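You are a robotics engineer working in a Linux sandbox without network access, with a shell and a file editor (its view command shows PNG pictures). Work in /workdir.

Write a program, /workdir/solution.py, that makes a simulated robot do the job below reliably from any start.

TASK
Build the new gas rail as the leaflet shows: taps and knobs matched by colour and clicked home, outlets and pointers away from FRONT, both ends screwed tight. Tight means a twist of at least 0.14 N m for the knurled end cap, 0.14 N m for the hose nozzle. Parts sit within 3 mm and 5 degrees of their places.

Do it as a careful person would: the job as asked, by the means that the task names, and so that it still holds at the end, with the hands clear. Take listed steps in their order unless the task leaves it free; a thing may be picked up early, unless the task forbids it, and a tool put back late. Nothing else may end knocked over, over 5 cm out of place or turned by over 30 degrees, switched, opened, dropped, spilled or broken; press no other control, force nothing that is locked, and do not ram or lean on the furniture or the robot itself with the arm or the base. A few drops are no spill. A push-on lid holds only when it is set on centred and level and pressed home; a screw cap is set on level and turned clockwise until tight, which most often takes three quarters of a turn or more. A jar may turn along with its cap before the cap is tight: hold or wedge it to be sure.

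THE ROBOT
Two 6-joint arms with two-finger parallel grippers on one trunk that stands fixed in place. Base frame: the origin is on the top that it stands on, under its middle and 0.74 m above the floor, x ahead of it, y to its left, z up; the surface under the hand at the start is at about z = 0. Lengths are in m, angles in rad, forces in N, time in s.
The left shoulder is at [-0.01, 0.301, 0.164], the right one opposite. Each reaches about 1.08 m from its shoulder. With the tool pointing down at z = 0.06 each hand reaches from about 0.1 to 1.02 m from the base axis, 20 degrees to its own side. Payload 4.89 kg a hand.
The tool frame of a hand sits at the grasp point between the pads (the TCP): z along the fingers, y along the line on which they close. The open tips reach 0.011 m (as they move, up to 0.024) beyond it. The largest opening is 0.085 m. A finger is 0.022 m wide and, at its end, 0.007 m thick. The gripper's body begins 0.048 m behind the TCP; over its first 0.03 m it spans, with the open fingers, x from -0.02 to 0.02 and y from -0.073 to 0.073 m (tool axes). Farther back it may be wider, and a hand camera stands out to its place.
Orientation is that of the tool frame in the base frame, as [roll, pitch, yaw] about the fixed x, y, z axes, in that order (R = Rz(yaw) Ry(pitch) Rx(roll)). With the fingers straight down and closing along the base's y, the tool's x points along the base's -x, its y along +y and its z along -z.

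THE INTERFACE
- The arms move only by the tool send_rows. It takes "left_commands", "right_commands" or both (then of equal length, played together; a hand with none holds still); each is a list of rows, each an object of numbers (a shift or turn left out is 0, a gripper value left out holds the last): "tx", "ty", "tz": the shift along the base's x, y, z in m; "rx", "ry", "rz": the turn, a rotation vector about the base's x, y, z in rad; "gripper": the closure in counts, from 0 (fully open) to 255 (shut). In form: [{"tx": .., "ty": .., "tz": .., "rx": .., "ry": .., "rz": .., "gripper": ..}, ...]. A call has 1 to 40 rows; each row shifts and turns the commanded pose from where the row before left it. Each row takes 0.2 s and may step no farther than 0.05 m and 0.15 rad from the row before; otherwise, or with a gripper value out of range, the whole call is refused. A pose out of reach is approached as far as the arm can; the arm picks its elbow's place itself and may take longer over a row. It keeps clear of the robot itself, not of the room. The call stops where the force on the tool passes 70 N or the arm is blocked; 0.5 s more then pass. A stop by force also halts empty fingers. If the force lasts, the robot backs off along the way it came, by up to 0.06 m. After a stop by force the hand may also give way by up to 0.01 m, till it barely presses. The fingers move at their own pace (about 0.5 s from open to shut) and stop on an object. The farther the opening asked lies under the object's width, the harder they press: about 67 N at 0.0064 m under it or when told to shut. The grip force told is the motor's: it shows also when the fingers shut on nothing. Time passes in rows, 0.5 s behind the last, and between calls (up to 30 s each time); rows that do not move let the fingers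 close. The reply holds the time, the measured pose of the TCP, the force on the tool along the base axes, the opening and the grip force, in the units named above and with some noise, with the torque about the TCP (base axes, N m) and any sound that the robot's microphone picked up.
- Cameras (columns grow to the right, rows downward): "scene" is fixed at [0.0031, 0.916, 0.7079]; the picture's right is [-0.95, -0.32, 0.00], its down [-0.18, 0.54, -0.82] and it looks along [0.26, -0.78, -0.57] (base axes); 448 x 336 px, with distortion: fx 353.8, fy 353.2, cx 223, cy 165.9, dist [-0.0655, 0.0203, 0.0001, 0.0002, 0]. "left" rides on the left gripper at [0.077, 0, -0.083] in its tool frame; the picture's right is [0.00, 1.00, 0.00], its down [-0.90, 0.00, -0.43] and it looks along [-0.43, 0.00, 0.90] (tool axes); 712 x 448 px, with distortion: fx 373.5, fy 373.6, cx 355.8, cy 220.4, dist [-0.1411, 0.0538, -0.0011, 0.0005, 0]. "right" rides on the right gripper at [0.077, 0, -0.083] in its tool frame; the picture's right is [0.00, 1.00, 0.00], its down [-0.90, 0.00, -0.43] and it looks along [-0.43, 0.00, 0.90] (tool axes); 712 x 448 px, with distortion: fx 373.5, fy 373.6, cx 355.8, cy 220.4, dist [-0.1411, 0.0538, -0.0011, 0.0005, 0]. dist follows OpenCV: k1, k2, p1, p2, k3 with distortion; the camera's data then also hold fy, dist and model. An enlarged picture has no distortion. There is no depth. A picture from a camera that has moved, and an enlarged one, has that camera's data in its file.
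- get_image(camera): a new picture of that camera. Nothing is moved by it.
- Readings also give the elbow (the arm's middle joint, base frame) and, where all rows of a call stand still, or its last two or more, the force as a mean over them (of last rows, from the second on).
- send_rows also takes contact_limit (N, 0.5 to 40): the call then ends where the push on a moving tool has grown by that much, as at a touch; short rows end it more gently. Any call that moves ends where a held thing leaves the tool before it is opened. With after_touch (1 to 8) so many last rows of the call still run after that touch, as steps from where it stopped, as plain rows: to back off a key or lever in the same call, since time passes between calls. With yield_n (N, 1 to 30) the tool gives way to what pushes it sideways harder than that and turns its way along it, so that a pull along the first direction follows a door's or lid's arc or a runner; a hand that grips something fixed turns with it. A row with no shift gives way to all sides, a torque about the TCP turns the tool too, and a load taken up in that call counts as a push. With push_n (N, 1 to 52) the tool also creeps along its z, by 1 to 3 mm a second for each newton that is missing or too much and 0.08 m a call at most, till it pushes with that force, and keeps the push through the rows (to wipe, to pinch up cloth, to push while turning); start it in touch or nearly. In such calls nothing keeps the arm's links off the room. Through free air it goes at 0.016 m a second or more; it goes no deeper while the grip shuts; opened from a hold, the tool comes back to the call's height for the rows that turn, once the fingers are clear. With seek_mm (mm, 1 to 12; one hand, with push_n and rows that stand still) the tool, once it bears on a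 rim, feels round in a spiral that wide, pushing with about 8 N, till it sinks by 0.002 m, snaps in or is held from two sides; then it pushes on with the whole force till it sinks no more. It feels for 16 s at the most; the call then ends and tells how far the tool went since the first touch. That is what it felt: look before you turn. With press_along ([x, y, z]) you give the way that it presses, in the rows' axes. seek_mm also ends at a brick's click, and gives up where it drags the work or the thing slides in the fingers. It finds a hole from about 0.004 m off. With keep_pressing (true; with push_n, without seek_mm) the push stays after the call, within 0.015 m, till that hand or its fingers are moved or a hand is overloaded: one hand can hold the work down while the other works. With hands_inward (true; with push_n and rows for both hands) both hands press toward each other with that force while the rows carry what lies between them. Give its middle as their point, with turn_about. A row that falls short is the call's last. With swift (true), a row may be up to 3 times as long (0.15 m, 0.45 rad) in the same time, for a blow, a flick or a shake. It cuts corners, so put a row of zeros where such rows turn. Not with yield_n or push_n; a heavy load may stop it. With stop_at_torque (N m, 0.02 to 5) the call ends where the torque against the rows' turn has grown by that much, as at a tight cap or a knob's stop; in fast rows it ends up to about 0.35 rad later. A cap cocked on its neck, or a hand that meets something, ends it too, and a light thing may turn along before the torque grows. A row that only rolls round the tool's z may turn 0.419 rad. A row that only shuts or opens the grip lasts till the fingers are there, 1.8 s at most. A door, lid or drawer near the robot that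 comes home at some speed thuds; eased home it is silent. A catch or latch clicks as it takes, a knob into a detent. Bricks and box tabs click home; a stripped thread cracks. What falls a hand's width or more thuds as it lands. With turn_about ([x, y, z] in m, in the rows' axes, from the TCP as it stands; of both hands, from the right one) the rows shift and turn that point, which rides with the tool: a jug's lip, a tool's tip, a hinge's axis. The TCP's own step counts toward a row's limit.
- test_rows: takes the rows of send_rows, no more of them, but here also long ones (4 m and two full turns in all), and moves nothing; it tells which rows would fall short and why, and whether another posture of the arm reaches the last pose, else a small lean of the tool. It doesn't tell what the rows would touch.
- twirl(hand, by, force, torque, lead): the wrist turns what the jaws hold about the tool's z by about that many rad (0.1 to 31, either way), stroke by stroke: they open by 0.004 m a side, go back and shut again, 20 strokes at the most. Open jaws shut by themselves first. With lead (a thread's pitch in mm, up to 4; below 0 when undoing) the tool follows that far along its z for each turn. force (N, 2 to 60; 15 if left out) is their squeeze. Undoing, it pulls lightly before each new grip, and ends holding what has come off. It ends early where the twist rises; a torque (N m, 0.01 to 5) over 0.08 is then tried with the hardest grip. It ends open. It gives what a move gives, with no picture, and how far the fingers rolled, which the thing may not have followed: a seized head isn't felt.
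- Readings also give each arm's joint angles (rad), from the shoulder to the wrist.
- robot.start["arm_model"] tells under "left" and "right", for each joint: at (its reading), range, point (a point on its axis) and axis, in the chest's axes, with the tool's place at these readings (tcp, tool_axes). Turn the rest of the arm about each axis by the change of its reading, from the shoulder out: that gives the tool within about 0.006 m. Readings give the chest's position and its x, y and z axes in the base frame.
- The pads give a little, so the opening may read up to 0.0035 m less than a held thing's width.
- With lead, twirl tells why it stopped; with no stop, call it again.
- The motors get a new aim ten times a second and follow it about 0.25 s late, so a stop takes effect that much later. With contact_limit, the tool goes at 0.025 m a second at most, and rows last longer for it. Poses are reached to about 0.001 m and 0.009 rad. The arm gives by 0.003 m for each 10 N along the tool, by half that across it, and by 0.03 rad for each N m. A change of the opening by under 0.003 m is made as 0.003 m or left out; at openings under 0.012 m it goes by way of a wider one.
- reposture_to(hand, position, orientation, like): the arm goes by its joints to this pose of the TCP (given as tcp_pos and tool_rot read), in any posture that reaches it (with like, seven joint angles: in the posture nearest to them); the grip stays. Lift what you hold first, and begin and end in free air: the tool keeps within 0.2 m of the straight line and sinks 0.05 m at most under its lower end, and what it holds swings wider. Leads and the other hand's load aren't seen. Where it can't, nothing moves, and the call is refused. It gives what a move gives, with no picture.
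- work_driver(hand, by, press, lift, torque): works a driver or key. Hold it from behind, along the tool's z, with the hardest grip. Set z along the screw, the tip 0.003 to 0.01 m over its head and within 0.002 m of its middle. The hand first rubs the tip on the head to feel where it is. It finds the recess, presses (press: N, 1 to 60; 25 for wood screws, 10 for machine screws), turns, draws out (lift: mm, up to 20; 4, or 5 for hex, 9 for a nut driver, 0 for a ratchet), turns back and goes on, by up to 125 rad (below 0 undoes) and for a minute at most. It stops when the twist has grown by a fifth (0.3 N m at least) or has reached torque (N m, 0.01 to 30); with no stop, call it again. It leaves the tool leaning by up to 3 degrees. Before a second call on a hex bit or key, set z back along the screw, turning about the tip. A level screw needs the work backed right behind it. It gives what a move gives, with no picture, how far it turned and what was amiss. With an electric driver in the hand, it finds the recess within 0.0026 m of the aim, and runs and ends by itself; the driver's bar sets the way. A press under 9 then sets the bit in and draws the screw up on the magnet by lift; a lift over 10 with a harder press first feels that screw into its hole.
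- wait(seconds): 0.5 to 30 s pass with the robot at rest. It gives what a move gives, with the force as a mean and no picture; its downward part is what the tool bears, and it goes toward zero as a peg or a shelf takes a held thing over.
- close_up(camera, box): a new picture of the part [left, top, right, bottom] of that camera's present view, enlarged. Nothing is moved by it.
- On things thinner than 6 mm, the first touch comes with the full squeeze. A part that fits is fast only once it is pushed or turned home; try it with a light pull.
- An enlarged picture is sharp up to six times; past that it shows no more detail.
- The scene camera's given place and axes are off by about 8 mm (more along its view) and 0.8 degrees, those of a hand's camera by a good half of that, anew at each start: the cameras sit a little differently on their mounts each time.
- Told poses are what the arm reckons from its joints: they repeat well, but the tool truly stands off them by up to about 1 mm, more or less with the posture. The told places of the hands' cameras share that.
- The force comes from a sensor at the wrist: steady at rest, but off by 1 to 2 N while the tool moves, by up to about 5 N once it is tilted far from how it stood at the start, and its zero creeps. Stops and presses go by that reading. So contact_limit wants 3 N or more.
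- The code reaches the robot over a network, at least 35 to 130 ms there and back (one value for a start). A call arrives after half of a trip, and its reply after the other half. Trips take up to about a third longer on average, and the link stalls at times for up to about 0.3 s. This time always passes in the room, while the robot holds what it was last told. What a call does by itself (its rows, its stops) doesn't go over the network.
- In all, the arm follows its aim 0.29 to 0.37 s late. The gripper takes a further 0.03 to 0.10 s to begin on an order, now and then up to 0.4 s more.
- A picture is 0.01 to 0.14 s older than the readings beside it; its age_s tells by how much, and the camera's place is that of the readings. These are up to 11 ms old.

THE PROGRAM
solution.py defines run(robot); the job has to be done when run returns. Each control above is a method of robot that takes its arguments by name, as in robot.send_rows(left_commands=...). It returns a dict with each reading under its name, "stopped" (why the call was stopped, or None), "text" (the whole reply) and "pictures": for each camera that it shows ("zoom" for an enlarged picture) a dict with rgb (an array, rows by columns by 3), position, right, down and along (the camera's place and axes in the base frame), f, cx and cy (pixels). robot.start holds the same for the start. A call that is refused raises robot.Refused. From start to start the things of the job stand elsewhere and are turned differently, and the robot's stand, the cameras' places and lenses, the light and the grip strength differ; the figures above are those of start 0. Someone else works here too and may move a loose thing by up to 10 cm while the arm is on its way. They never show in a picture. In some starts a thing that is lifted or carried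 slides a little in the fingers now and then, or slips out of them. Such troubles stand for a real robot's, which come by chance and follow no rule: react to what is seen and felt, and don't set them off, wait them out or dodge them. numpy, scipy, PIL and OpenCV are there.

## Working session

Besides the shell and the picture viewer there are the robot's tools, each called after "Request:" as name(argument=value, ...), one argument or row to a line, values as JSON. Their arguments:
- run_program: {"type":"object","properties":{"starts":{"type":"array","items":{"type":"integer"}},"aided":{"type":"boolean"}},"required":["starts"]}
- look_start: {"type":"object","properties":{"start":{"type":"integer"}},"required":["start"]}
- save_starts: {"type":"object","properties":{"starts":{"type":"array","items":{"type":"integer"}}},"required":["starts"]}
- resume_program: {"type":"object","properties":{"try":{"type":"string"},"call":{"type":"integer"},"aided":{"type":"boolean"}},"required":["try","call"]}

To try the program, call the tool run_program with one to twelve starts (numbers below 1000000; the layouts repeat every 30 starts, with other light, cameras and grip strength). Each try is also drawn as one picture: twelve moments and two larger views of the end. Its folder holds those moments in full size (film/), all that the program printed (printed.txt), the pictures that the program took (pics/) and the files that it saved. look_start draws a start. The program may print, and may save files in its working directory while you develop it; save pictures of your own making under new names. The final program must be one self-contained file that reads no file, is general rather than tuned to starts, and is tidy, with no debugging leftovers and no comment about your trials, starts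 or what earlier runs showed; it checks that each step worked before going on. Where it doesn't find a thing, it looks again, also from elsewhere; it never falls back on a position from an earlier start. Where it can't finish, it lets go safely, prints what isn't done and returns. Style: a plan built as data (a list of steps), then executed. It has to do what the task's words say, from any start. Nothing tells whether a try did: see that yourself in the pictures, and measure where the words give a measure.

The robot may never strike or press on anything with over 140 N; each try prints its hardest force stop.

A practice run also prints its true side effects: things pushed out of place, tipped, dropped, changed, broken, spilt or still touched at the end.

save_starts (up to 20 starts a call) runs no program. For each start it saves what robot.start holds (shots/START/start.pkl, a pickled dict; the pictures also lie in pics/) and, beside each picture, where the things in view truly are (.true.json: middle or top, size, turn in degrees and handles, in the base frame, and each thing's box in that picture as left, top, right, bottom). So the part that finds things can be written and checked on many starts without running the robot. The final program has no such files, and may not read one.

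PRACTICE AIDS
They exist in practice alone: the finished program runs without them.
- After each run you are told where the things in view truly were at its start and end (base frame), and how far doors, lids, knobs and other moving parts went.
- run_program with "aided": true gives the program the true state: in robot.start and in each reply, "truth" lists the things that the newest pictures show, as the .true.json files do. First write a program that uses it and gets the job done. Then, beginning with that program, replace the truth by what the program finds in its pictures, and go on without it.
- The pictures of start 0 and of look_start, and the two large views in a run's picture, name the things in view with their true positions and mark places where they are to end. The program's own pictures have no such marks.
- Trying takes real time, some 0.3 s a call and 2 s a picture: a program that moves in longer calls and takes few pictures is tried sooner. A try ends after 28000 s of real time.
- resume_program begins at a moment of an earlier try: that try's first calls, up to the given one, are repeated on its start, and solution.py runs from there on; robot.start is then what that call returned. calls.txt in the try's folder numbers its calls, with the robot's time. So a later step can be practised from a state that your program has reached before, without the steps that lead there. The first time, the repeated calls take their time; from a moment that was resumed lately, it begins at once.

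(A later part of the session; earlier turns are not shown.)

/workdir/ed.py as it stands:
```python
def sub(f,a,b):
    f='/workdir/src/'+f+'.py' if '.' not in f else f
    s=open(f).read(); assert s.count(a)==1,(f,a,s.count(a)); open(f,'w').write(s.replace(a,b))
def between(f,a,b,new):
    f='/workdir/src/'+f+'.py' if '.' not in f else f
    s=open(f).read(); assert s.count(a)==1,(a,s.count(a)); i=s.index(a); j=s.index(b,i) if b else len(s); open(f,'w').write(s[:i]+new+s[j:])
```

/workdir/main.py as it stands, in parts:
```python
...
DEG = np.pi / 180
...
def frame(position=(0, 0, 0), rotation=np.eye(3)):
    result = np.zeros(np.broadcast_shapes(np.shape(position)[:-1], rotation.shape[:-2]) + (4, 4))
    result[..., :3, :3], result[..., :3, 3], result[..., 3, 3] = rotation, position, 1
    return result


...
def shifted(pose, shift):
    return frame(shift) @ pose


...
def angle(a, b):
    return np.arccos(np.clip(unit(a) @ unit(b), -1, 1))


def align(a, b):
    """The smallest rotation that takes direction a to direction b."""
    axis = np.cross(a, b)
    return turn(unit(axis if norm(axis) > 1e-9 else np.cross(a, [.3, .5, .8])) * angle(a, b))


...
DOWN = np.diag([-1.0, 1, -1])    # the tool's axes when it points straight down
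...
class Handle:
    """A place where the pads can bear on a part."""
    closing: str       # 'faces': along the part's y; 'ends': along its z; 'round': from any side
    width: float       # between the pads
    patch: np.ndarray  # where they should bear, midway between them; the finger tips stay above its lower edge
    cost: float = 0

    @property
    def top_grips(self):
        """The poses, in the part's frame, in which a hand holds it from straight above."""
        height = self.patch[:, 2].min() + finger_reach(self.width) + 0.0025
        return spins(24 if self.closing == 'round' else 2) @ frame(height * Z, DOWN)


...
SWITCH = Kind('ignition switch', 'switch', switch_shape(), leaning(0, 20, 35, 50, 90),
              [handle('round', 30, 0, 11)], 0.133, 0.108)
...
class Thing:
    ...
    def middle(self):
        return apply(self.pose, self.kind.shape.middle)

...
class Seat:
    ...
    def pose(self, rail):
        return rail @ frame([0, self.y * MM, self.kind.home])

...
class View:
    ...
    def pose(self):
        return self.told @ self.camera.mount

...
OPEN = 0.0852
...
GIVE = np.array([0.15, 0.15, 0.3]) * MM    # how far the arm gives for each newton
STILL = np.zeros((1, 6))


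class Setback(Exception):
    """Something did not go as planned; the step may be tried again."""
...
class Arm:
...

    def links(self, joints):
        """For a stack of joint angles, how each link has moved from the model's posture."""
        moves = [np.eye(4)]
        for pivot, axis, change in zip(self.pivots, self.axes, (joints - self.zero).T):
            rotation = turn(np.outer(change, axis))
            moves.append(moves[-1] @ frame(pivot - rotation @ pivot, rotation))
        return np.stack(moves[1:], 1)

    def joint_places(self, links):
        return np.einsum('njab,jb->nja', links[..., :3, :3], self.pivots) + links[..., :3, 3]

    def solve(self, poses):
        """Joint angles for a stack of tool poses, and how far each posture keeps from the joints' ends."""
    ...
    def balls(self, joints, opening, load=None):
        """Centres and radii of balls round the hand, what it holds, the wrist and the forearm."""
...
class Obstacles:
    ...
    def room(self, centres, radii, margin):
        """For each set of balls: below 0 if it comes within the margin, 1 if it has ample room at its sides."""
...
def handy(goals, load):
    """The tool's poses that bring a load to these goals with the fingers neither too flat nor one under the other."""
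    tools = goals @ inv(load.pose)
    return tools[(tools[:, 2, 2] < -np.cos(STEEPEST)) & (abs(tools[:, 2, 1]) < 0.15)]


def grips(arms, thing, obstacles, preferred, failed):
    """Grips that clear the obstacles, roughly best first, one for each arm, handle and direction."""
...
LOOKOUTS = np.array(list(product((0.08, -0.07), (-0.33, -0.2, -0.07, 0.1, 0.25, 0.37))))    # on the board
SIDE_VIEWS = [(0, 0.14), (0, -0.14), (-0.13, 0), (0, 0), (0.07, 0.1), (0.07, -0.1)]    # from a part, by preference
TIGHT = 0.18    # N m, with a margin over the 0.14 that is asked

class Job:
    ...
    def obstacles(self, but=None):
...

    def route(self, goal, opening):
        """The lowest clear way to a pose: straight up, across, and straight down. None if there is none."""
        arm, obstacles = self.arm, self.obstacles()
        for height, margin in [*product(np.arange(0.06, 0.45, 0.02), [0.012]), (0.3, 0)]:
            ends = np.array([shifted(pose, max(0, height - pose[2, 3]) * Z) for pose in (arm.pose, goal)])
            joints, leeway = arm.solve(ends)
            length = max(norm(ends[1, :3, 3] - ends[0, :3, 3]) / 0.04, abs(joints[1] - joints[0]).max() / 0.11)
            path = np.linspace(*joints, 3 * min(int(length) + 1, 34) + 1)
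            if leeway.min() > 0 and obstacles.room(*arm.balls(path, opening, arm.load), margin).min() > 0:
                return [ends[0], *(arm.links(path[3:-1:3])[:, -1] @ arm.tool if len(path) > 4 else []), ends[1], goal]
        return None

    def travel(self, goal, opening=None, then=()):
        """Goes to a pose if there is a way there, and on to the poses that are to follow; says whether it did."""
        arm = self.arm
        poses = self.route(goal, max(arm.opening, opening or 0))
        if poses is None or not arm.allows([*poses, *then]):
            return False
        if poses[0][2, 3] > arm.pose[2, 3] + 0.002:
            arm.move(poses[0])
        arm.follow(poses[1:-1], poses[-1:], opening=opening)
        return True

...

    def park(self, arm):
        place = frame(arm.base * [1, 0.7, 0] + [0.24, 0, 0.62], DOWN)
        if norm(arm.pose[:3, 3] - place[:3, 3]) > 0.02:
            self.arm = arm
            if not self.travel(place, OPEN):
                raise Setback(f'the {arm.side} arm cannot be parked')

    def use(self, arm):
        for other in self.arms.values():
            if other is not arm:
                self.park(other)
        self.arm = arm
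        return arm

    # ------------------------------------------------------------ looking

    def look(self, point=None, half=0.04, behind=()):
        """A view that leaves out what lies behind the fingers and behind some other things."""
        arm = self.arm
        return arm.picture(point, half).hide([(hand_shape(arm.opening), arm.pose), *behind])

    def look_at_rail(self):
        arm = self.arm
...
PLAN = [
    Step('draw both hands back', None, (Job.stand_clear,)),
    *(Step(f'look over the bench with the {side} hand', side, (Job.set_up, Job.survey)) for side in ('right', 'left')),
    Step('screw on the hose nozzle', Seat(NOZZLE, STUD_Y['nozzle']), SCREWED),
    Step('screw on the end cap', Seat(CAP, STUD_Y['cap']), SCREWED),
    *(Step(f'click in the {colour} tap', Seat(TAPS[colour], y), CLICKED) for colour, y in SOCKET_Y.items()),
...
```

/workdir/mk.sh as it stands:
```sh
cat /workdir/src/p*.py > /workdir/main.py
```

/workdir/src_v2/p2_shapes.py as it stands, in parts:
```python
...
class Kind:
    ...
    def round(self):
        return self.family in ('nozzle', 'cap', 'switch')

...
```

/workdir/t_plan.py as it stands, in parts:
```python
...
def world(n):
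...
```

View /workdir/runs/022_start82/film.png

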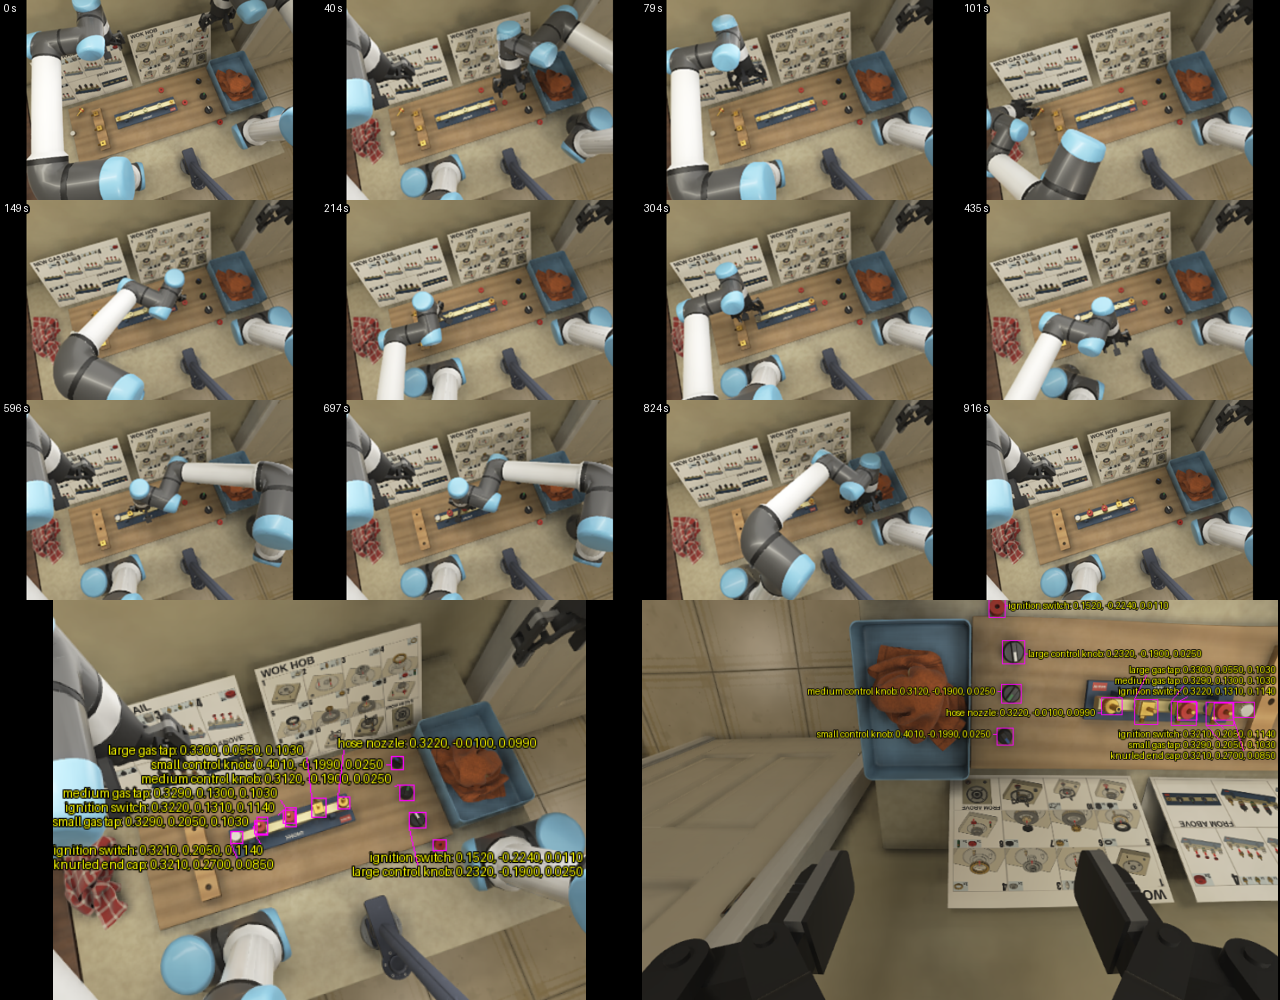

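```bash
cd /workdir; cat > t22.py <<'E'
from t_plan import *
job,M=world(22)
for st in PLAN[3:10]:
    s=st.subject; job.filled.append(s)
job.loose=[t for t in job.loose if t.kind.family=='knob' or t.middle[0]<.16]
th=[t for t in job.loose if t.kind is SWITCH][0]; print(th.pose)
ob=job.obstacles(but=th); seat=PLAN[10].subject
for g in grips(job.arms.values(),th,ob,job.arm,[]):
    z=g.tool[:3,2]; e=handy(seat.pose(job.rail)@seat.spins,g.load)
    print(g.arm.side,f'{g.cost:.1f} w{g.width*1e3:.0f} lean {angle(z,-Z)/DEG:.0f} to {np.arctan2(z[1],z[0])/DEG:.0f} cam {np.arctan2(g.tool[1,0],g.tool[0,0])/DEG:.0f}',g.tool[:3,3]*1e3,round(g.opening,3),len(e),g.arm.solve(g.tool[None])[0].round(1))
for a in job.arms.values():
    p=frame(a.base*[1,.7,0]+[.24,0,.62],DOWN); j,l=a.solve(p[None]); print(a.side,j,a.joint_places(a.links(j))[0].tolist(),a.limits.tolist())
print(job.arms['right'].robot.start['arm_model']['right'])
E
python t22.py | sed 's/\([0-9]\.[0-9][0-9][0-9]\)[0-9]*/\1/g'
```

```text
[[-0.9  -0.   -0.44  0.16]
 [ 0.   -1.    0.   -0.22]
 [-0.44  0.    0.9   0.01]
 [ 0.    0.    0.    1.  ]]
left 1.7 w30 lean 10 to -0 cam 180 [ 141.65 -224.     29.31] 0.046 24 [[1.3 0.6 1.7 2.3 1.7 1.3]]
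left 2.1 w30 lean 20 to -0 cam -0 [ 146.16 -224.     29.79] 0.046 24 [[ 1.4  0.6  1.7  2.4  1.9 -1.8]]
left 2.3 w30 lean 20 to -0 cam 180 [ 146.16 -224.     29.79] 0.046 24 [[1.4 0.6 1.7 2.4 1.9 1.3]]
left 2.4 w30 lean 10 to -0 cam -0 [ 141.65 -224.     29.31] 0.046 24 [[ 1.3  0.6  1.7  2.3  1.7 -1.8]]
left 2.7 w30 lean 0 to 0 cam 180 [ 145. -224.   31.] 0.046 24 [[1.2 0.6 1.7 2.3 1.6 1.2]]
left 3.4 w30 lean 0 to 0 cam -0 [ 145. -224.   31.] 0.046 24 [[ 1.2  0.6  1.7  2.3  1.6 -1.9]]
left 10.0 w30 lean 0 to 0 cam -0 [ 144.91 -224.     28.18] 0.046 0 [[ 1.2  0.6  1.7  2.3  1.6 -1.9]]
left 10.0 w30 lean 10 to -0 cam -0 [ 142.08 -224.     26.53] 0.046 0 [[ 1.3  0.6  1.7  2.3  1.7 -1.8]]
left 10.8 w30 lean 0 to 0 cam 180 [ 144.91 -224.     28.18] 0.046 0 [[1.2 0.6 1.7 2.3 1.6 1.2]]
left 10.9 w30 lean 10 to -0 cam 180 [ 142.08 -224.     26.53] 0.046 0 [[1.3 0.6 1.7 2.3 1.7 1.3]]
left 11.9 w30 lean 20 to -0 cam -0 [ 146.58 -224.     28.56] 0.046 0 [[ 1.4  0.6  1.7  2.4  1.9 -1.8]]
left 12.1 w30 lean 20 to -0 cam 180 [ 146.58 -224.     28.56] 0.046 0 [[1.4 0.6 1.7 2.4 1.9 1.3]]
left [[-0.03 -0.3   1.03  0.73  1.57 -0.03]] [[0.059, 0.420, 0.164], [0.064, 0.282, 0.164], [-0.065, 0.408, 0.569], [0.195, 0.417, 0.862], [0.199, 0.290, 0.862], [0.299, 0.294, 0.762]] [[-2.967, 2.967], [-1.658, 1.954], [0.034, 2.862], [-1.151, 4.764], [-2.967, 2.967], [-3.054, 3.054]]
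right [[-0.03 -0.3   1.03  0.73  1.57 -0.03]] [[0.060, -0.419, 0.164], [0.064, -0.281, 0.164], [-0.065, -0.408, 0.569], [0.195, -0.417, 0.862], [0.200, -0.290, 0.862], [0.300, -0.293, 0.762]] [[-2.967, 2.967], [-1.658, 1.954], [0.034, 2.862], [-1.151, 4.764], [-2.967, 2.967], [-3.054, 3.054]]
{'at': [-0.073, 0.125, 0.0, 1.514, 1.637, 1.570, -0.075], 'range': [[-2.967, 2.967], [-1.658, 1.954], [0.0, 0.0], [0.034, 2.862], [-1.151, 4.764], [-2.967, 2.967], [-3.054, 3.054]], 'point': [[0.06, -0.42, 0.0], [0.070, -0.282, 0.0], [0.070, -0.282, 0.0], [0.113, -0.416, 0.421], [0.503, -0.445, 0.394], [0.512, -0.319, 0.394], [0.612, -0.326, 0.294]], 'axis': [[0.0, 0.0, 1.0], [0.073, 0.997, 0.0], [0.0, 0.0, 0.0], [0.073, 0.997, 0.0], [-0.073, -0.997, 0.0], [-0.997, 0.073, 0.001], [-0.001, 0.000, -1.0]], 'slides': [False, False, False, False, False, False, False], 'tcp': [0.612, -0.326, 0.152], 'tool_axes': [[-1.0, -0.001, 0.001], [-0.001, 1.0, 0.000], [-0.001, 0.000, -1.0]]}
```

```bash
cd /workdir; python - <<'E'
from ed import *
between('p6_job','    def route(self, goal, opening):','    def travel(','''    def route(self, goal, opening):
        """The lowest clear way to a pose: up, across, if need be with the hand upright, and down. Or else None."""
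        arm, obstacles = self.arm, self.obstacles()
        upright = [frame(pose[:3, 3], align(pose[:3, 2], -Z) @ pose[:3, :3]) for pose in (arm.pose, goal)]
        for detour, (height, margin) in product(([], upright), CLEARANCES):
            stops = np.array([shifted(pose, max(0, height - pose[2, 3]) * Z) for pose in (arm.pose, *detour, goal)])
            joints, leeway = arm.solve(stops)
            rows = np.maximum(norm(np.diff(stops[:, :3, 3], axis=0), axis=1) / 0.04,
                              abs(np.diff(joints, axis=0)).max(1) / 0.11)
            marks = np.r_[0, np.cumsum(rows + 1e-6)]
            at = np.linspace(0, marks[-1], 3 * min(int(marks[-1]) + 1, 34) + 1)
            path = np.transpose([np.interp(at, marks, joint) for joint in joints.T])
            if leeway.min() > 0 and obstacles.room(*arm.balls(path, opening, arm.load), margin).min() > 0:
                return [stops[0], *arm.tools(path[3::3])[:-1], stops[-1], goal]
        return None

''')
between('p6_job','    def park(self, arm):','    # ------------------------------------------------------------ looking','''    def take_up(self, arm, postures):
        self.arm = arm
        if not all(self.travel(tool, OPEN) for tool in arm.tools(postures)):
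            raise Setback(f'the {arm.side} arm cannot be brought round')

    def park(self, arm):
        if not arm.parked:
            self.take_up(arm, [DRAWN_BACK, PARKED])

    def use(self, arm):
        for other in self.arms.values():
            if other is not arm:
                self.park(other)
        self.take_up(arm, [DRAWN_BACK] if arm.parked else [])
        return arm

''')
sub('p6_job','''            self.take_up(arm, [DRAWN_BACK, PARKED])
''','''            self.swing(arm, [DRAWN_BACK, PARKED])
''')
sub('p6_job','''        self.take_up(arm, [DRAWN_BACK] if arm.parked else [])
''','''        if arm.parked:
            self.swing(arm, [DRAWN_BACK])
        self.arm = arm
''')
sub('p6_job','def take_up(','def swing(')
sub('p6_job','''SIDE_VIEWS = [(0, 0.14), (0, -0.14), (-0.13, 0), (0, 0), (0.07, 0.1), (0.07, -0.1)]    # from a part, by preference
''','''SIDE_VIEWS = [(0, .14), (0, -.14), (-.13, 0), (0, 0), *product((-.07, .07), (.1, -.1))]    # from a part, best first
CLEARANCES = [*product(np.arange(0.06, 0.45, 0.02), [0.012]), (0.3, -0.005)]    # heights and margins for a way across
''')
sub('p4_arms','''STILL = np.zeros((1, 6))
''','''STILL = np.zeros((1, 6))
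DRAWN_BACK = [0, -0.3, 1.03, 0.73, np.pi / 2, 0]    # joint angles with the hand held high and near
PARKED = [1.9, *DRAWN_BACK[1:]]    # the same swung round, so that the shoulder too is out of the other arm's way
''')
sub('p4_arms','''    def links(self, joints):''','''    @property
    def parked(self):
        return norm(self.pose[:3, 3] - self.tools([PARKED])[0, :3, 3]) < 0.03

    def links(self, joints):''')
sub('p4_arms','''    def joint_places(self, links):''','''    def tools(self, joints):
        return self.links(joints)[:, -1] @ self.tool

    def joint_places(self, links):''')
E
sh mk.sh; awk 'length>120' main.py; cat > t_park.py <<'E'
from t_plan import *
for n in range(30):
    if n==27: continue
    job,M=world(n); board=job.board; out=[]
    for a in job.arms.values():
        job.arm=a; job.board=None
        class A(type(a)):
            pose=property(lambda s:s._p)
        p=a.pose; a.__class__=A; a._p=p
        for k,q in enumerate((DRAWN_BACK,PARKED,DRAWN_BACK)):
            g=a.tools([q])[0]; r=job.route(g,OPEN)
            if r is None: out.append('NONE'); break
            j,l=a.solve(np.array(r)); C,R=a.balls(j,OPEN)
            out.append(f'{len(r)} x{(C[...,0]+R).max()-M[0]:.2f} m{(norm(C[...,:2],axis=2)-R).min():.3f}'+(f' {g[:3,3]}' if n==0 else '')); a._p=g; job.board=board
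    print(n,' | '.join(out))
E
python t_park.py
```

```text
0 14 x0.17 m0.282 [0.3  0.29 0.62] | 20 x-0.01 m0.094 [-0.14  0.24  0.62] | 20 x-0.01 m0.094 [0.3  0.29 0.62] | 12 x0.25 m0.282 [ 0.3  -0.29  0.62] | 20 x-0.01 m0.093 [-0.14 -0.24  0.62] | 20 x-0.01 m0.093 [ 0.3  -0.29  0.62]
1 13 x0.15 m0.249 | 20 x0.04 m0.093 | 20 x0.04 m0.093 | 15 x0.25 m0.281 | 20 x0.04 m0.093 | 20 x0.04 m0.093
2 12 x0.27 m0.282 | 20 x0.04 m0.094 | 20 x0.04 m0.094 | 11 x0.22 m0.282 | 20 x0.04 m0.093 | 20 x0.04 m0.093
3 14 x0.25 m0.281 | 20 x-0.01 m0.093 | 20 x-0.01 m0.093 | 11 x0.19 m0.282 | 20 x-0.01 m0.094 | 20 x-0.01 m0.094
4 13 x0.25 m0.282 | 20 x-0.01 m0.094 | 20 x-0.01 m0.094 | 12 x0.20 m0.282 | 20 x-0.01 m0.094 | 20 x-0.01 m0.094
5 14 x0.17 m0.282 | 20 x-0.01 m0.094 | 20 x-0.01 m0.094 | 12 x0.16 m0.282 | 20 x-0.01 m0.094 | 20 x-0.01 m0.094
6 13 x0.25 m0.282 | 20 x-0.01 m0.094 | 20 x-0.01 m0.094 | 13 x0.18 m0.282 | 20 x-0.01 m0.094 | 20 x-0.01 m0.094
7 15 x0.30 m0.282 | 20 x0.04 m0.094 | 20 x0.04 m0.094 | 13 x0.28 m0.282 | 20 x0.04 m0.093 | 20 x0.04 m0.093
8 13 x0.23 m0.282 | 20 x-0.01 m0.094 | 20 x-0.01 m0.094 | 12 x0.25 m0.282 | 20 x-0.01 m0.093 | 20 x-0.01 m0.093
9 14 x0.16 m0.245 | 20 x0.04 m0.094 | 20 x0.04 m0.094 | 13 x0.16 m0.282 | 20 x0.04 m0.094 | 20 x0.04 m0.094
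10 13 x0.29 m0.282 | 20 x0.04 m0.094 | 20 x0.04 m0.094 | 15 x0.38 m0.282 | 20 x0.04 m0.093 | 20 x0.04 m0.093
11 14 x0.30 m0.282 | 20 x-0.01 m0.093 | 20 x-0.01 m0.093 | 13 x0.29 m0.282 | 20 x-0.01 m0.093 | 20 x-0.01 m0.093
12 15 x0.33 m0.282 | 20 x-0.01 m0.094 | 20 x-0.01 m0.094 | 12 x0.20 m0.282 | 20 x-0.01 m0.094 | 20 x-0.01 m0.094
13 14 x0.33 m0.281 | 20 x0.04 m0.094 | 20 x0.04 m0.094 | 11 x0.24 m0.281 | 20 x0.04 m0.093 | 20 x0.04 m0.093
14 12 x0.15 m0.250 | 20 x0.04 m0.094 | 20 x0.04 m0.094 | 14 x0.22 m0.282 | 20 x0.04 m0.093 | 20 x0.04 m0.093
15 14 x0.11 m0.246 | 20 x-0.01 m0.094 | 20 x-0.01 m0.094 | 12 x0.16 m0.281 | 20 x-0.01 m0.093 | 20 x-0.01 m0.093
16 14 x0.24 m0.281 | 20 x-0.01 m0.093 | 20 x-0.01 m0.093 | 15 x0.31 m0.282 | 20 x-0.01 m0.094 | 20 x-0.01 m0.094
17 14 x0.31 m0.282 | 20 x-0.01 m0.094 | 20 x-0.01 m0.094 | 13 x0.29 m0.282 | 20 x-0.01 m0.093 | 20 x-0.01 m0.093
18 12 x0.16 m0.282 | 20 x-0.01 m0.093 | 20 x-0.01 m0.093 | 14 x0.29 m0.281 | 20 x-0.01 m0.093 | 20 x-0.01 m0.093
19 11 x0.27 m0.282 | 20 x0.04 m0.093 | 20 x0.04 m0.093 | 12 x0.21 m0.282 | 20 x0.04 m0.094 | 20 x0.04 m0.094
20 14 x0.24 m0.282 | 20 x-0.01 m0.093 | 20 x-0.01 m0.093 | 14 x0.26 m0.282 | 20 x-0.01 m0.094 | 20 x-0.01 m0.094
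21 15 x0.30 m0.282 | 20 x0.04 m0.093 | 20 x0.04 m0.093 | 16 x0.16 m0.282 | 20 x0.04 m0.094 | 20 x0.04 m0.094
22 13 x0.16 m0.282 | 20 x0.04 m0.094 | 20 x0.04 m0.094 | 14 x0.35 m0.282 | 20 x0.04 m0.093 | 20 x0.04 m0.093
23 15 x0.23 m0.281 | 20 x0.04 m0.093 | 20 x0.04 m0.093 | 12 x0.18 m0.282 | 20 x0.04 m0.093 | 20 x0.04 m0.093
24 13 x0.28 m0.282 | 20 x-0.01 m0.094 | 20 x-0.01 m0.094 | 11 x0.19 m0.282 | 20 x-0.01 m0.093 | 20 x-0.01 m0.093
25 13 x0.10 m0.248 | 20 x-0.01 m0.094 | 20 x-0.01 m0.094 | 12 x0.16 m0.282 | 20 x-0.01 m0.094 | 20 x-0.01 m0.094
26 15 x0.17 m0.282 | 20 x-0.01 m0.094 | 20 x-0.01 m0.094 | 11 x0.09 m0.282 | 20 x-0.01 m0.093 | 20 x-0.01 m0.093
28 12 x0.16 m0.282 | 20 x-0.01 m0.094 | 20 x-0.01 m0.094 | 13 x0.24 m0.282 | 20 x-0.01 m0.094 | 20 x-0.01 m0.094
29 14 x0.11 m0.247 | 20 x-0.01 m0.094 | 20 x-0.01 m0.094 | 13 x0.22 m0.282 | 20 x-0.01 m0.093 | 20 x-0.01 m0.093
```

```bash
cd /workdir; cp stub.py solution.py; cat solution.py inject.txt
```

```text
import sys; sys.path.insert(0,'/workdir')
from dev import run
dict()
```

Request:
run_program(
  starts=[62,82,52,30,56,51,24,32],
)

```text
start 62: the program ran to its end; ended at 547 s after 384 calls; force stops 0; side effects: none; picture: runs/023_start62/film.png
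truly, at the start (base frame, m): ignition switch middle [0.416, 0.086, 0.018], turned -107.0 degrees; ignition switch middle [0.247, -0.123, 0.018], turned 86.0 degrees; ignition switch middle [0.153, -0.123, 0.014], turned 95.0 degrees; small gas tap middle [0.392, 0.338, 0.047], turned 0.0 degrees; small control knob middle [0.396, -0.259, 0.025], turned -164.0 degrees; medium gas tap middle [0.312, 0.338, 0.047], turned 0.0 degrees; medium control knob middle [0.295, -0.259, 0.025], turned 135.0 degrees; large control knob middle [0.232, -0.24, 0.025], turned -80.0 degrees; knurled end cap middle [0.424, 0.257, 0.023], turned -84.0 degrees; hose nozzle middle [0.266, 0.424, 0.026], turned -33.0 degrees; wok hob leaflet middle [0.591, -0.155, 0.133], turned -90.0 degrees; new gas manifold middle [0.322, 0.08, 0.051], turned -90.0 degrees; gas rail work board middle [0.322, 0.08, 0.014], turned -90.0 degrees; orange t-shirt middle [0.318, -0.428, 0.036], its own corners (two of the hem, then the upper outer ends) [[0.322, -0.507, 0.005], [0.314, -0.435, 0.005], [0.416, -0.379, 0.005], [0.241, -0.483, 0.005]], the middle of its top edge [0.341, -0.344, 0.009], 21% lying open; washing basket middle [0.327, -0.431, 0.04], turned 0.0 degrees; gas rail leaflet middle [0.601, 0.332, 0.133], turned -90.0 degrees
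truly, at the end (base frame, m): ignition switch middle [0.322, 0.155, 0.114], turned -93.0 degrees; ignition switch middle [0.322, 0.08, 0.114], turned 146.0 degrees; ignition switch middle [0.152, -0.123, 0.014], turned 95.0 degrees; small gas tap middle [0.33, 0.155, 0.103], turned -90.0 degrees; small control knob middle [0.396, -0.259, 0.025], turned -164.0 degrees; medium gas tap middle [0.33, 0.08, 0.103], turned -90.0 degrees; medium control knob middle [0.295, -0.259, 0.025], turned 135.0 degrees; large gas tap middle [0.331, 0.005, 0.103], turned -90.0 degrees; large control knob middle [0.232, -0.24, 0.025], turned -80.0 degrees; knurled end cap middle [0.322, 0.22, 0.085], turned -92.0 degrees; hose nozzle middle [0.323, -0.06, 0.099], turned 34.0 degrees; new gas manifold middle [0.322, 0.08, 0.051], turned -90.0 degrees; gas rail work board middle [0.322, 0.08, 0.014], turned -90.0 degrees; orange t-shirt middle [0.318, -0.428, 0.036], its own corners (two of the hem, then the upper outer ends) [[0.322, -0.507, 0.005], [0.314, -0.435, 0.005], [0.416, -0.379, 0.005], [0.241, -0.483, 0.005]], the middle of its top edge [0.341, -0.344, 0.009], 21% lying open; washing basket middle [0.327, -0.431, 0.04], turned 0.0 degrees
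536 Setback: the right hand has no clear way
547 Setback: the right arm cannot be brought round
547 Setback: the right hand has no clear way
547 Setback: the right arm cannot be brought round
547 Setback: the right hand has no clear way
547 Setback: the right arm cannot be brought round
547 Setback: the right hand has no clear way
547 Setback: the right arm cannot be brought round
547 Setback: the right hand has no clear way
547 Setback: the right arm cannot be brought round
547 Setback: the right hand has no clear way
547 Setback: the right arm cannot be brought round
547 Setback: the right hand has no clear way
547 Setback: the right arm cannot be brought round
547 Setback: the right arm cannot be brought round
547 Not done: set a switch on the white tap; click on the blue knob; click on the green knob; click on the white knob

start 82: the program ran to its end; ended at 889 s after 655 calls; force stops 0; side effects: none; picture: runs/023_start82/film.png
truly, at the start (base frame, m): ignition switch middle [0.417, 0.014, 0.018], turned 163.0 degrees; ignition switch middle [0.31, -0.084, 0.018], turned 98.0 degrees; ignition switch middle [0.153, -0.224, 0.011], turned -142.0 degrees; small gas tap middle [0.392, 0.388, 0.047], turned 0.0 degrees; small control knob middle [0.401, -0.199, 0.025], turned -52.0 degrees; medium gas tap middle [0.312, 0.388, 0.047], turned 0.0 degrees; medium control knob middle [0.312, -0.19, 0.025], turned -125.0 degrees; large gas tap middle [0.232, 0.388, 0.047], turned 0.0 degrees; large control knob middle [0.232, -0.19, 0.025], turned -80.0 degrees; knurled end cap middle [0.333, 0.524, 0.023], turned 8.0 degrees; hose nozzle middle [0.433, 0.466, 0.026], turned 180.0 degrees; wok hob leaflet middle [0.591, -0.105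, 0.133], turned -90.0 degrees; gas rail leaflet middle [0.595, 0.364, 0.133], turned -91.0 degrees; orange t-shirt middle [0.318, -0.378, 0.036], its own corners (two of the hem, then the upper outer ends) [[0.322, -0.457, 0.005], [0.314, -0.385, 0.005], [0.416, -0.329, 0.005], [0.241, -0.433, 0.005]], the middle of its top edge [0.341, -0.294, 0.009], 21% lying open; new gas manifold middle [0.322, 0.13, 0.051], turned -90.0 degrees; washing basket middle [0.327, -0.381, 0.04], turned 0.0 degrees
truly, at the end (base frame, m): ignition switch middle [0.322, 0.13, 0.114], turned -146.0 degrees; ignition switch middle [0.321, 0.205, 0.114], turned 143.0 degrees; ignition switch middle [0.321, 0.055, 0.114], turned -60.0 degrees; small gas tap middle [0.329, 0.205, 0.103], turned -90.0 degrees; small control knob middle [0.321, 0.205, 0.135], turned -90.0 degrees; medium gas tap middle [0.329, 0.13, 0.103], turned -90.0 degrees; medium control knob middle [0.321, 0.13, 0.135], turned -90.0 degrees; large gas tap middle [0.33, 0.055, 0.103], turned -90.0 degrees; large control knob middle [0.322, 0.055, 0.135], turned -90.0 degrees; knurled end cap middle [0.321, 0.27, 0.085], turned 43.0 degrees; hose nozzle middle [0.322, -0.01, 0.099], turned -85.0 degrees
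229 Setback: the end cap slipped out of the fingers
593 Setback: the ignition switch slipped out of the fingers
697 Setback: the fingers did not close on the ignition switch
889 The gas rail is built.

start 52: the program ran to its end; ended at 695 s after 529 calls; force stops 0; side effects: none; picture: runs/023_start52/film.png
truly, at the start (base frame, m): ignition switch middle [0.417, 0.014, 0.018], turned 163.0 degrees; ignition switch middle [0.31, -0.084, 0.018], turned 98.0 degrees; ignition switch middle [0.153, -0.224, 0.011], turned -142.0 degrees; small gas tap middle [0.392, 0.388, 0.047], turned 0.0 degrees; small control knob middle [0.401, -0.199, 0.025], turned -52.0 degrees; medium gas tap middle [0.312, 0.388, 0.047], turned 0.0 degrees; medium control knob middle [0.312, -0.19, 0.025], turned -125.0 degrees; large gas tap middle [0.232, 0.388, 0.047], turned 0.0 degrees; large control knob middle [0.232, -0.19, 0.025], turned -80.0 degrees; knurled end cap middle [0.333, 0.524, 0.023], turned 8.0 degrees; hose nozzle middle [0.433, 0.466, 0.026], turned 180.0 degrees; gas rail leaflet middle [0.595, 0.364, 0.133], turned -91.0 degrees; new gas manifold middle [0.322, 0.13, 0.051], turned -90.0 degrees; wok hob leaflet middle [0.591, -0.105, 0.133], turned -90.0 degrees; gas rail work board middle [0.322, 0.13, 0.014], turned -90.0 degrees; orange t-shirt middle [0.318, -0.378, 0.036], its own corners (two of the hem, then the upper outer ends) [[0.322, -0.457, 0.005], [0.314, -0.385, 0.005], [0.416, -0.329, 0.005], [0.241, -0.433, 0.005]], the middle of its top edge [0.341, -0.294, 0.009], 21% lying open
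truly, at the end (base frame, m): ignition switch middle [0.323, 0.206, 0.114], turned 178.0 degrees; ignition switch middle [0.322, 0.13, 0.114], turned 141.0 degrees; ignition switch middle [0.322, 0.055, 0.114], turned -93.0 degrees; small gas tap middle [0.331, 0.205, 0.103], turned -91.0 degrees; small control knob middle [0.323, 0.205, 0.135], turned -91.0 degrees; medium gas tap middle [0.331, 0.13, 0.103], turned -91.0 degrees; medium control knob middle [0.323, 0.13, 0.135], turned -91.0 degrees; large gas tap middle [0.33, 0.055, 0.103], turned -90.0 degrees; large control knob middle [0.322, 0.055, 0.135], turned -91.0 degrees; knurled end cap middle [0.324, 0.27, 0.085], turned -97.0 degrees; hose nozzle middle [0.322, -0.01, 0.099], turned -86.0 degrees
695 The gas rail is built.

start 30: the program ran to its end; ended at 734 s after 565 calls; force stops 0; side effects: none; picture: runs/023_start30/film.png
truly, at the start (base frame, m): ignition switch middle [0.51, -0.181, 0.018], turned -104.0 degrees; ignition switch middle [0.341, -0.13, 0.018], turned 61.0 degrees; ignition switch middle [0.073, -0.208, 0.006], turned -154.0 degrees; small gas tap middle [0.442, 0.338, 0.047], turned 0.0 degrees; small control knob middle [0.442, -0.24, 0.025], turned -70.0 degrees; medium gas tap middle [0.362, 0.338, 0.047], turned 0.0 degrees; medium control knob middle [0.362, -0.24, 0.025], turned -125.0 degrees; large gas tap middle [0.282, 0.338, 0.047], turned 0.0 degrees; large control knob middle [0.282, -0.24, 0.025], turned -80.0 degrees; knurled end cap middle [0.436, 0.454, 0.023], turned 124.0 degrees; hose nozzle middle [0.512, 0.194, 0.026], turned -52.0 degrees; orange t-shirt middle [0.368, -0.428, 0.036], its own corners (two of the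 hem, then the upper outer ends) [[0.372, -0.507, 0.005], [0.364, -0.435, 0.005], [0.466, -0.379, 0.005], [0.291, -0.483, 0.005]], the middle of its top edge [0.391, -0.344, 0.009], 21% lying open; washing basket middle [0.377, -0.431, 0.04], turned 0.0 degrees; wok hob leaflet middle [0.641, -0.155, 0.133], turned -90.0 degrees; new gas manifold middle [0.372, 0.08, 0.051], turned -90.0 degrees; gas rail leaflet middle [0.651, 0.299, 0.133], turned -91.0 degrees
truly, at the end (base frame, m): ignition switch middle [0.372, 0.08, 0.114], turned -105.0 degrees; ignition switch middle [0.371, 0.155, 0.114], turned 76.0 degrees; ignition switch middle [0.373, 0.005, 0.114], turned -109.0 degrees; small gas tap middle [0.38, 0.155, 0.103], turned -90.0 degrees; small control knob middle [0.372, 0.155, 0.135], turned -90.0 degrees; medium gas tap middle [0.38, 0.08, 0.103], turned -90.0 degrees; medium control knob middle [0.372, 0.08, 0.135], turned -90.0 degrees; large gas tap middle [0.38, 0.005, 0.103], turned -90.0 degrees; large control knob middle [0.372, 0.005, 0.135], turned -90.0 degrees; knurled end cap middle [0.372, 0.22, 0.085], turned 110.0 degrees; hose nozzle middle [0.373, -0.06, 0.099], turned -104.0 degrees
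235 Setback: the fingers did not close on the end cap
734 The gas rail is built.

start 56: the program ran to its end; ended at 712 s after 525 calls; force stops 0; side effects: none; picture: runs/023_start56/film.png
truly, at the start (base frame, m): ignition switch middle [0.486, -0.267, 0.018], turned -4.0 degrees; ignition switch middle [0.225, -0.222, 0.018], turned 10.0 degrees; ignition switch middle [0.211, -0.352, 0.014], turned 157.0 degrees; small gas tap middle [0.442, 0.188, 0.047], turned 0.0 degrees; small control knob middle [0.442, -0.39, 0.025], turned -70.0 degrees; medium gas tap middle [0.362, 0.188, 0.047], turned 0.0 degrees; medium control knob middle [0.362, -0.39, 0.025], turned -125.0 degrees; large gas tap middle [0.282, 0.188, 0.047], turned 0.0 degrees; large control knob middle [0.282, -0.39, 0.025], turned -80.0 degrees; knurled end cap middle [0.308, 0.312, 0.023], turned 114.0 degrees; hose nozzle middle [0.464, 0.063, 0.026], turned -168.0 degrees; new gas manifold middle [0.372, -0.07, 0.051], turned -90.0 degrees; orange t-shirt middle [0.368, -0.578, 0.036], its own corners (two of the hem, then the upper outer ends) [[0.373, -0.657, 0.005], [0.364, -0.585, 0.005], [0.466, -0.529, 0.005], [0.291, -0.633, 0.005]], the middle of its top edge [0.391, -0.494, 0.009], 21% lying open; washing basket middle [0.377, -0.581, 0.04], turned 0.0 degrees; gas rail work board middle [0.372, -0.07, 0.014], turned -90.0 degrees; wok hob leaflet middle [0.641, -0.305, 0.133], turned -90.0 degrees
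truly, at the end (base frame, m): ignition switch middle [0.372, 0.005, 0.114], turned -3.0 degrees; ignition switch middle [0.372, -0.07, 0.114], turned 38.0 degrees; ignition switch middle [0.372, -0.145, 0.114], turned 163.0 degrees; small gas tap middle [0.38, 0.005, 0.103], turned -90.0 degrees; small control knob middle [0.372, 0.005, 0.135], turned -90.0 degrees; medium gas tap middle [0.38, -0.07, 0.103], turned -90.0 degrees; medium control knob middle [0.372, -0.07, 0.135], turned -90.0 degrees; large gas tap middle [0.38, -0.145, 0.103], turned -90.0 degrees; large control knob middle [0.372, -0.145, 0.135], turned -90.0 degrees; knurled end cap middle [0.372, 0.07, 0.085], turned 69.0 degrees; hose nozzle middle [0.372, -0.21, 0.099], turned 34.0 degrees
712 The gas rail is built.

start 51: the program ran to its end; ended at 697 s after 551 calls; force stops 0; side effects: none; picture: runs/023_start51/film.png
truly, at the start (base frame, m): ignition switch middle [0.415, -0.046, 0.018], turned -50.0 degrees; ignition switch middle [0.229, -0.218, 0.018], turned 11.0 degrees; ignition switch middle [0.177, -0.32, 0.018], turned 96.0 degrees; small gas tap middle [0.392, 0.188, 0.047], turned 0.0 degrees; small control knob middle [0.404, -0.385, 0.025], turned -98.0 degrees; medium gas tap middle [0.312, 0.188, 0.047], turned 0.0 degrees; medium control knob middle [0.312, -0.39, 0.025], turned -125.0 degrees; large gas tap middle [0.232, 0.188, 0.047], turned 0.0 degrees; large control knob middle [0.232, -0.39, 0.025], turned -80.0 degrees; knurled end cap middle [0.221, 0.312, 0.023], turned -107.0 degrees; hose nozzle middle [0.442, 0.216, 0.026], turned -33.0 degrees; new gas manifold middle [0.322, -0.07, 0.051], turned -90.0 degrees; orange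 t-shirt middle [0.318, -0.578, 0.036], its own corners (two of the hem, then the upper outer ends) [[0.323, -0.657, 0.005], [0.314, -0.585, 0.005], [0.416, -0.529, 0.005], [0.241, -0.633, 0.005]], the middle of its top edge [0.341, -0.494, 0.009], 21% lying open; washing basket middle [0.327, -0.581, 0.04], turned 0.0 degrees; gas rail work board middle [0.322, -0.07, 0.014], turned -90.0 degrees; gas rail leaflet middle [0.591, 0.165, 0.133], turned -90.0 degrees
truly, at the end (base frame, m): ignition switch middle [0.322, -0.069, 0.114], turned -20.0 degrees; ignition switch middle [0.323, 0.005, 0.114], turned -17.0 degrees; ignition switch middle [0.322, -0.145, 0.114], turned 126.0 degrees; small gas tap middle [0.33, 0.005, 0.103], turned -90.0 degrees; small control knob middle [0.322, 0.005, 0.135], turned -90.0 degrees; medium gas tap middle [0.33, -0.07, 0.103], turned -90.0 degrees; medium control knob middle [0.322, -0.07, 0.135], turned -90.0 degrees; large gas tap middle [0.33, -0.145, 0.103], turned -90.0 degrees; large control knob middle [0.322, -0.145, 0.135], turned -89.0 degrees; knurled end cap middle [0.322, 0.07, 0.085], turned -148.0 degrees; hose nozzle middle [0.323, -0.21, 0.099], turned -147.0 degrees
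697 The gas rail is built.

start 24: the program ran to its end; ended at 727 s after 557 calls; force stops 0; side effects: none; picture: runs/023_start24/film.png
truly, at the start (base frame, m): ignition switch middle [0.497, 0.082, 0.018], turned -167.0 degrees; ignition switch middle [0.321, -0.072, 0.018], turned 48.0 degrees; small gas tap middle [0.442, 0.388, 0.047], turned 0.0 degrees; small control knob middle [0.446, -0.203, 0.025], turned 74.0 degrees; medium gas tap middle [0.362, 0.388, 0.047], turned 0.0 degrees; medium control knob middle [0.362, -0.19, 0.025], turned -125.0 degrees; large gas tap middle [0.282, 0.388, 0.047], turned 0.0 degrees; large control knob middle [0.282, -0.19, 0.025], turned -80.0 degrees; knurled end cap middle [0.508, 0.311, 0.023], turned 129.0 degrees; hose nozzle middle [0.459, 0.284, 0.026], turned 10.0 degrees; gas rail leaflet middle [0.641, 0.365, 0.133], turned -90.0 degrees; wok hob leaflet middle [0.641, -0.105, 0.133], turned -90.0 degrees; new gas manifold middle [0.372, 0.13, 0.051], turned -90.0 degrees; orange t-shirt middle [0.368, -0.378, 0.036], its own corners (two of the hem, then the upper outer ends) [[0.372, -0.457, 0.005], [0.364, -0.385, 0.005], [0.466, -0.329, 0.005], [0.291, -0.433, 0.005]], the middle of its top edge [0.391, -0.294, 0.009], 21% lying open; gas rail work board middle [0.372, 0.13, 0.014], turned -90.0 degrees; washing basket middle [0.377, -0.381, 0.04], turned 0.0 degrees
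truly, at the end (base frame, m): ignition switch middle [0.372, 0.055, 0.114], turned -153.0 degrees; ignition switch middle [0.372, 0.205, 0.114], turned 62.0 degrees; ignition switch middle [0.372, 0.13, 0.114], turned -68.0 degrees; small gas tap middle [0.381, 0.205, 0.103], turned -90.0 degrees; small control knob middle [0.373, 0.205, 0.135], turned -89.0 degrees; medium gas tap middle [0.38, 0.13, 0.103], turned -91.0 degrees; medium control knob middle [0.372, 0.13, 0.135], turned -90.0 degrees; large gas tap middle [0.38, 0.055, 0.103], turned -90.0 degrees; large control knob middle [0.372, 0.055, 0.135], turned -89.0 degrees; knurled end cap middle [0.373, 0.27, 0.085], turned 108.0 degrees; hose nozzle middle [0.372, -0.01, 0.099], turned 171.0 degrees
219 Setback: the end cap slipped out of the fingers
726 The gas rail is built.

start 32: the program ran to its end; ended at 638 s after 455 calls; force stops 0; side effects: none; picture: runs/023_start32/film.png
truly, at the start (base frame, m): ignition switch middle [0.416, 0.086, 0.018], turned -107.0 degrees; ignition switch middle [0.247, -0.123, 0.018], turned 86.0 degrees; ignition switch middle [0.153, -0.123, 0.014], turned 95.0 degrees; small gas tap middle [0.392, 0.338, 0.047], turned 0.0 degrees; small control knob middle [0.396, -0.259, 0.025], turned -164.0 degrees; medium gas tap middle [0.312, 0.338, 0.047], turned 0.0 degrees; medium control knob middle [0.295, -0.259, 0.025], turned 135.0 degrees; large gas tap middle [0.232, 0.338, 0.047], turned 0.0 degrees; large control knob middle [0.232, -0.24, 0.025], turned -80.0 degrees; knurled end cap middle [0.424, 0.257, 0.023], turned -84.0 degrees; hose nozzle middle [0.266, 0.424, 0.026], turned -33.0 degrees; gas rail leaflet middle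 [0.601, 0.332, 0.133], turned -90.0 degrees; wok hob leaflet middle [0.591, -0.155, 0.133], turned -90.0 degrees; orange t-shirt middle [0.318, -0.428, 0.036], its own corners (two of the hem, then the upper outer ends) [[0.322, -0.507, 0.005], [0.314, -0.435, 0.005], [0.416, -0.379, 0.005], [0.241, -0.483, 0.005]], the middle of its top edge [0.341, -0.344, 0.009], 21% lying open; washing basket middle [0.327, -0.431, 0.04], turned 0.0 degrees; new gas manifold middle [0.322, 0.08, 0.051], turned -90.0 degrees
truly, at the end (base frame, m): ignition switch middle [0.322, 0.154, 0.114], turned -92.0 degrees; ignition switch middle [0.322, 0.08, 0.114], turned 102.0 degrees; ignition switch middle [0.153, -0.122, 0.014], turned 96.0 degrees; small gas tap middle [0.33, 0.155, 0.103], turned -90.0 degrees; small control knob middle [0.396, -0.259, 0.025], turned -164.0 degrees; medium gas tap middle [0.33, 0.08, 0.103], turned -91.0 degrees; medium control knob middle [0.295, -0.259, 0.025], turned 135.0 degrees; large gas tap middle [0.33, 0.005, 0.103], turned -89.0 degrees; large control knob middle [0.232, -0.24, 0.025], turned -80.0 degrees; knurled end cap middle [0.323, 0.22, 0.085], turned -124.0 degrees; hose nozzle middle [0.322, -0.06, 0.099], turned -21.0 degrees; new gas manifold middle [0.322, 0.08, 0.051], turned -90.0 degrees; gas rail work board middle [0.322, 0.08, 0.014], turned -90.0 degrees; orange t-shirt middle [0.318, -0.428, 0.036], its own corners (two of the hem, then the upper outer ends) [[0.322, -0.507, 0.005], [0.314, -0.435, 0.005], [0.416, -0.379, 0.005], [0.241, -0.483, 0.005]], the middle of its top edge [0.341, -0.344, 0.009], 21% lying open; washing basket middle [0.327, -0.431, 0.04], turned 0.0 degrees
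131 Setback: the hose nozzle slipped out of the fingers
628 Setback: the right hand has no clear way
638 Setback: the right arm cannot be brought round
638 Setback: the right hand has no clear way
638 Setback: the right arm cannot be brought round
638 Setback: the right hand has no clear way
638 Setback: the right arm cannot be brought round
638 Setback: the right hand has no clear way
638 Setback: the right arm cannot be brought round
638 Setback: the right hand has no clear way
638 Setback: the right arm cannot be brought round
638 Setback: the right hand has no clear way
638 Setback: the right arm cannot be brought round
638 Setback: the right hand has no clear way
638 Setback: the right arm cannot be brought round
638 Setback: the right arm cannot be brought round
638 Not done: set a switch on the white tap; click on the blue knob; click on the green knob; click on the white knob
```

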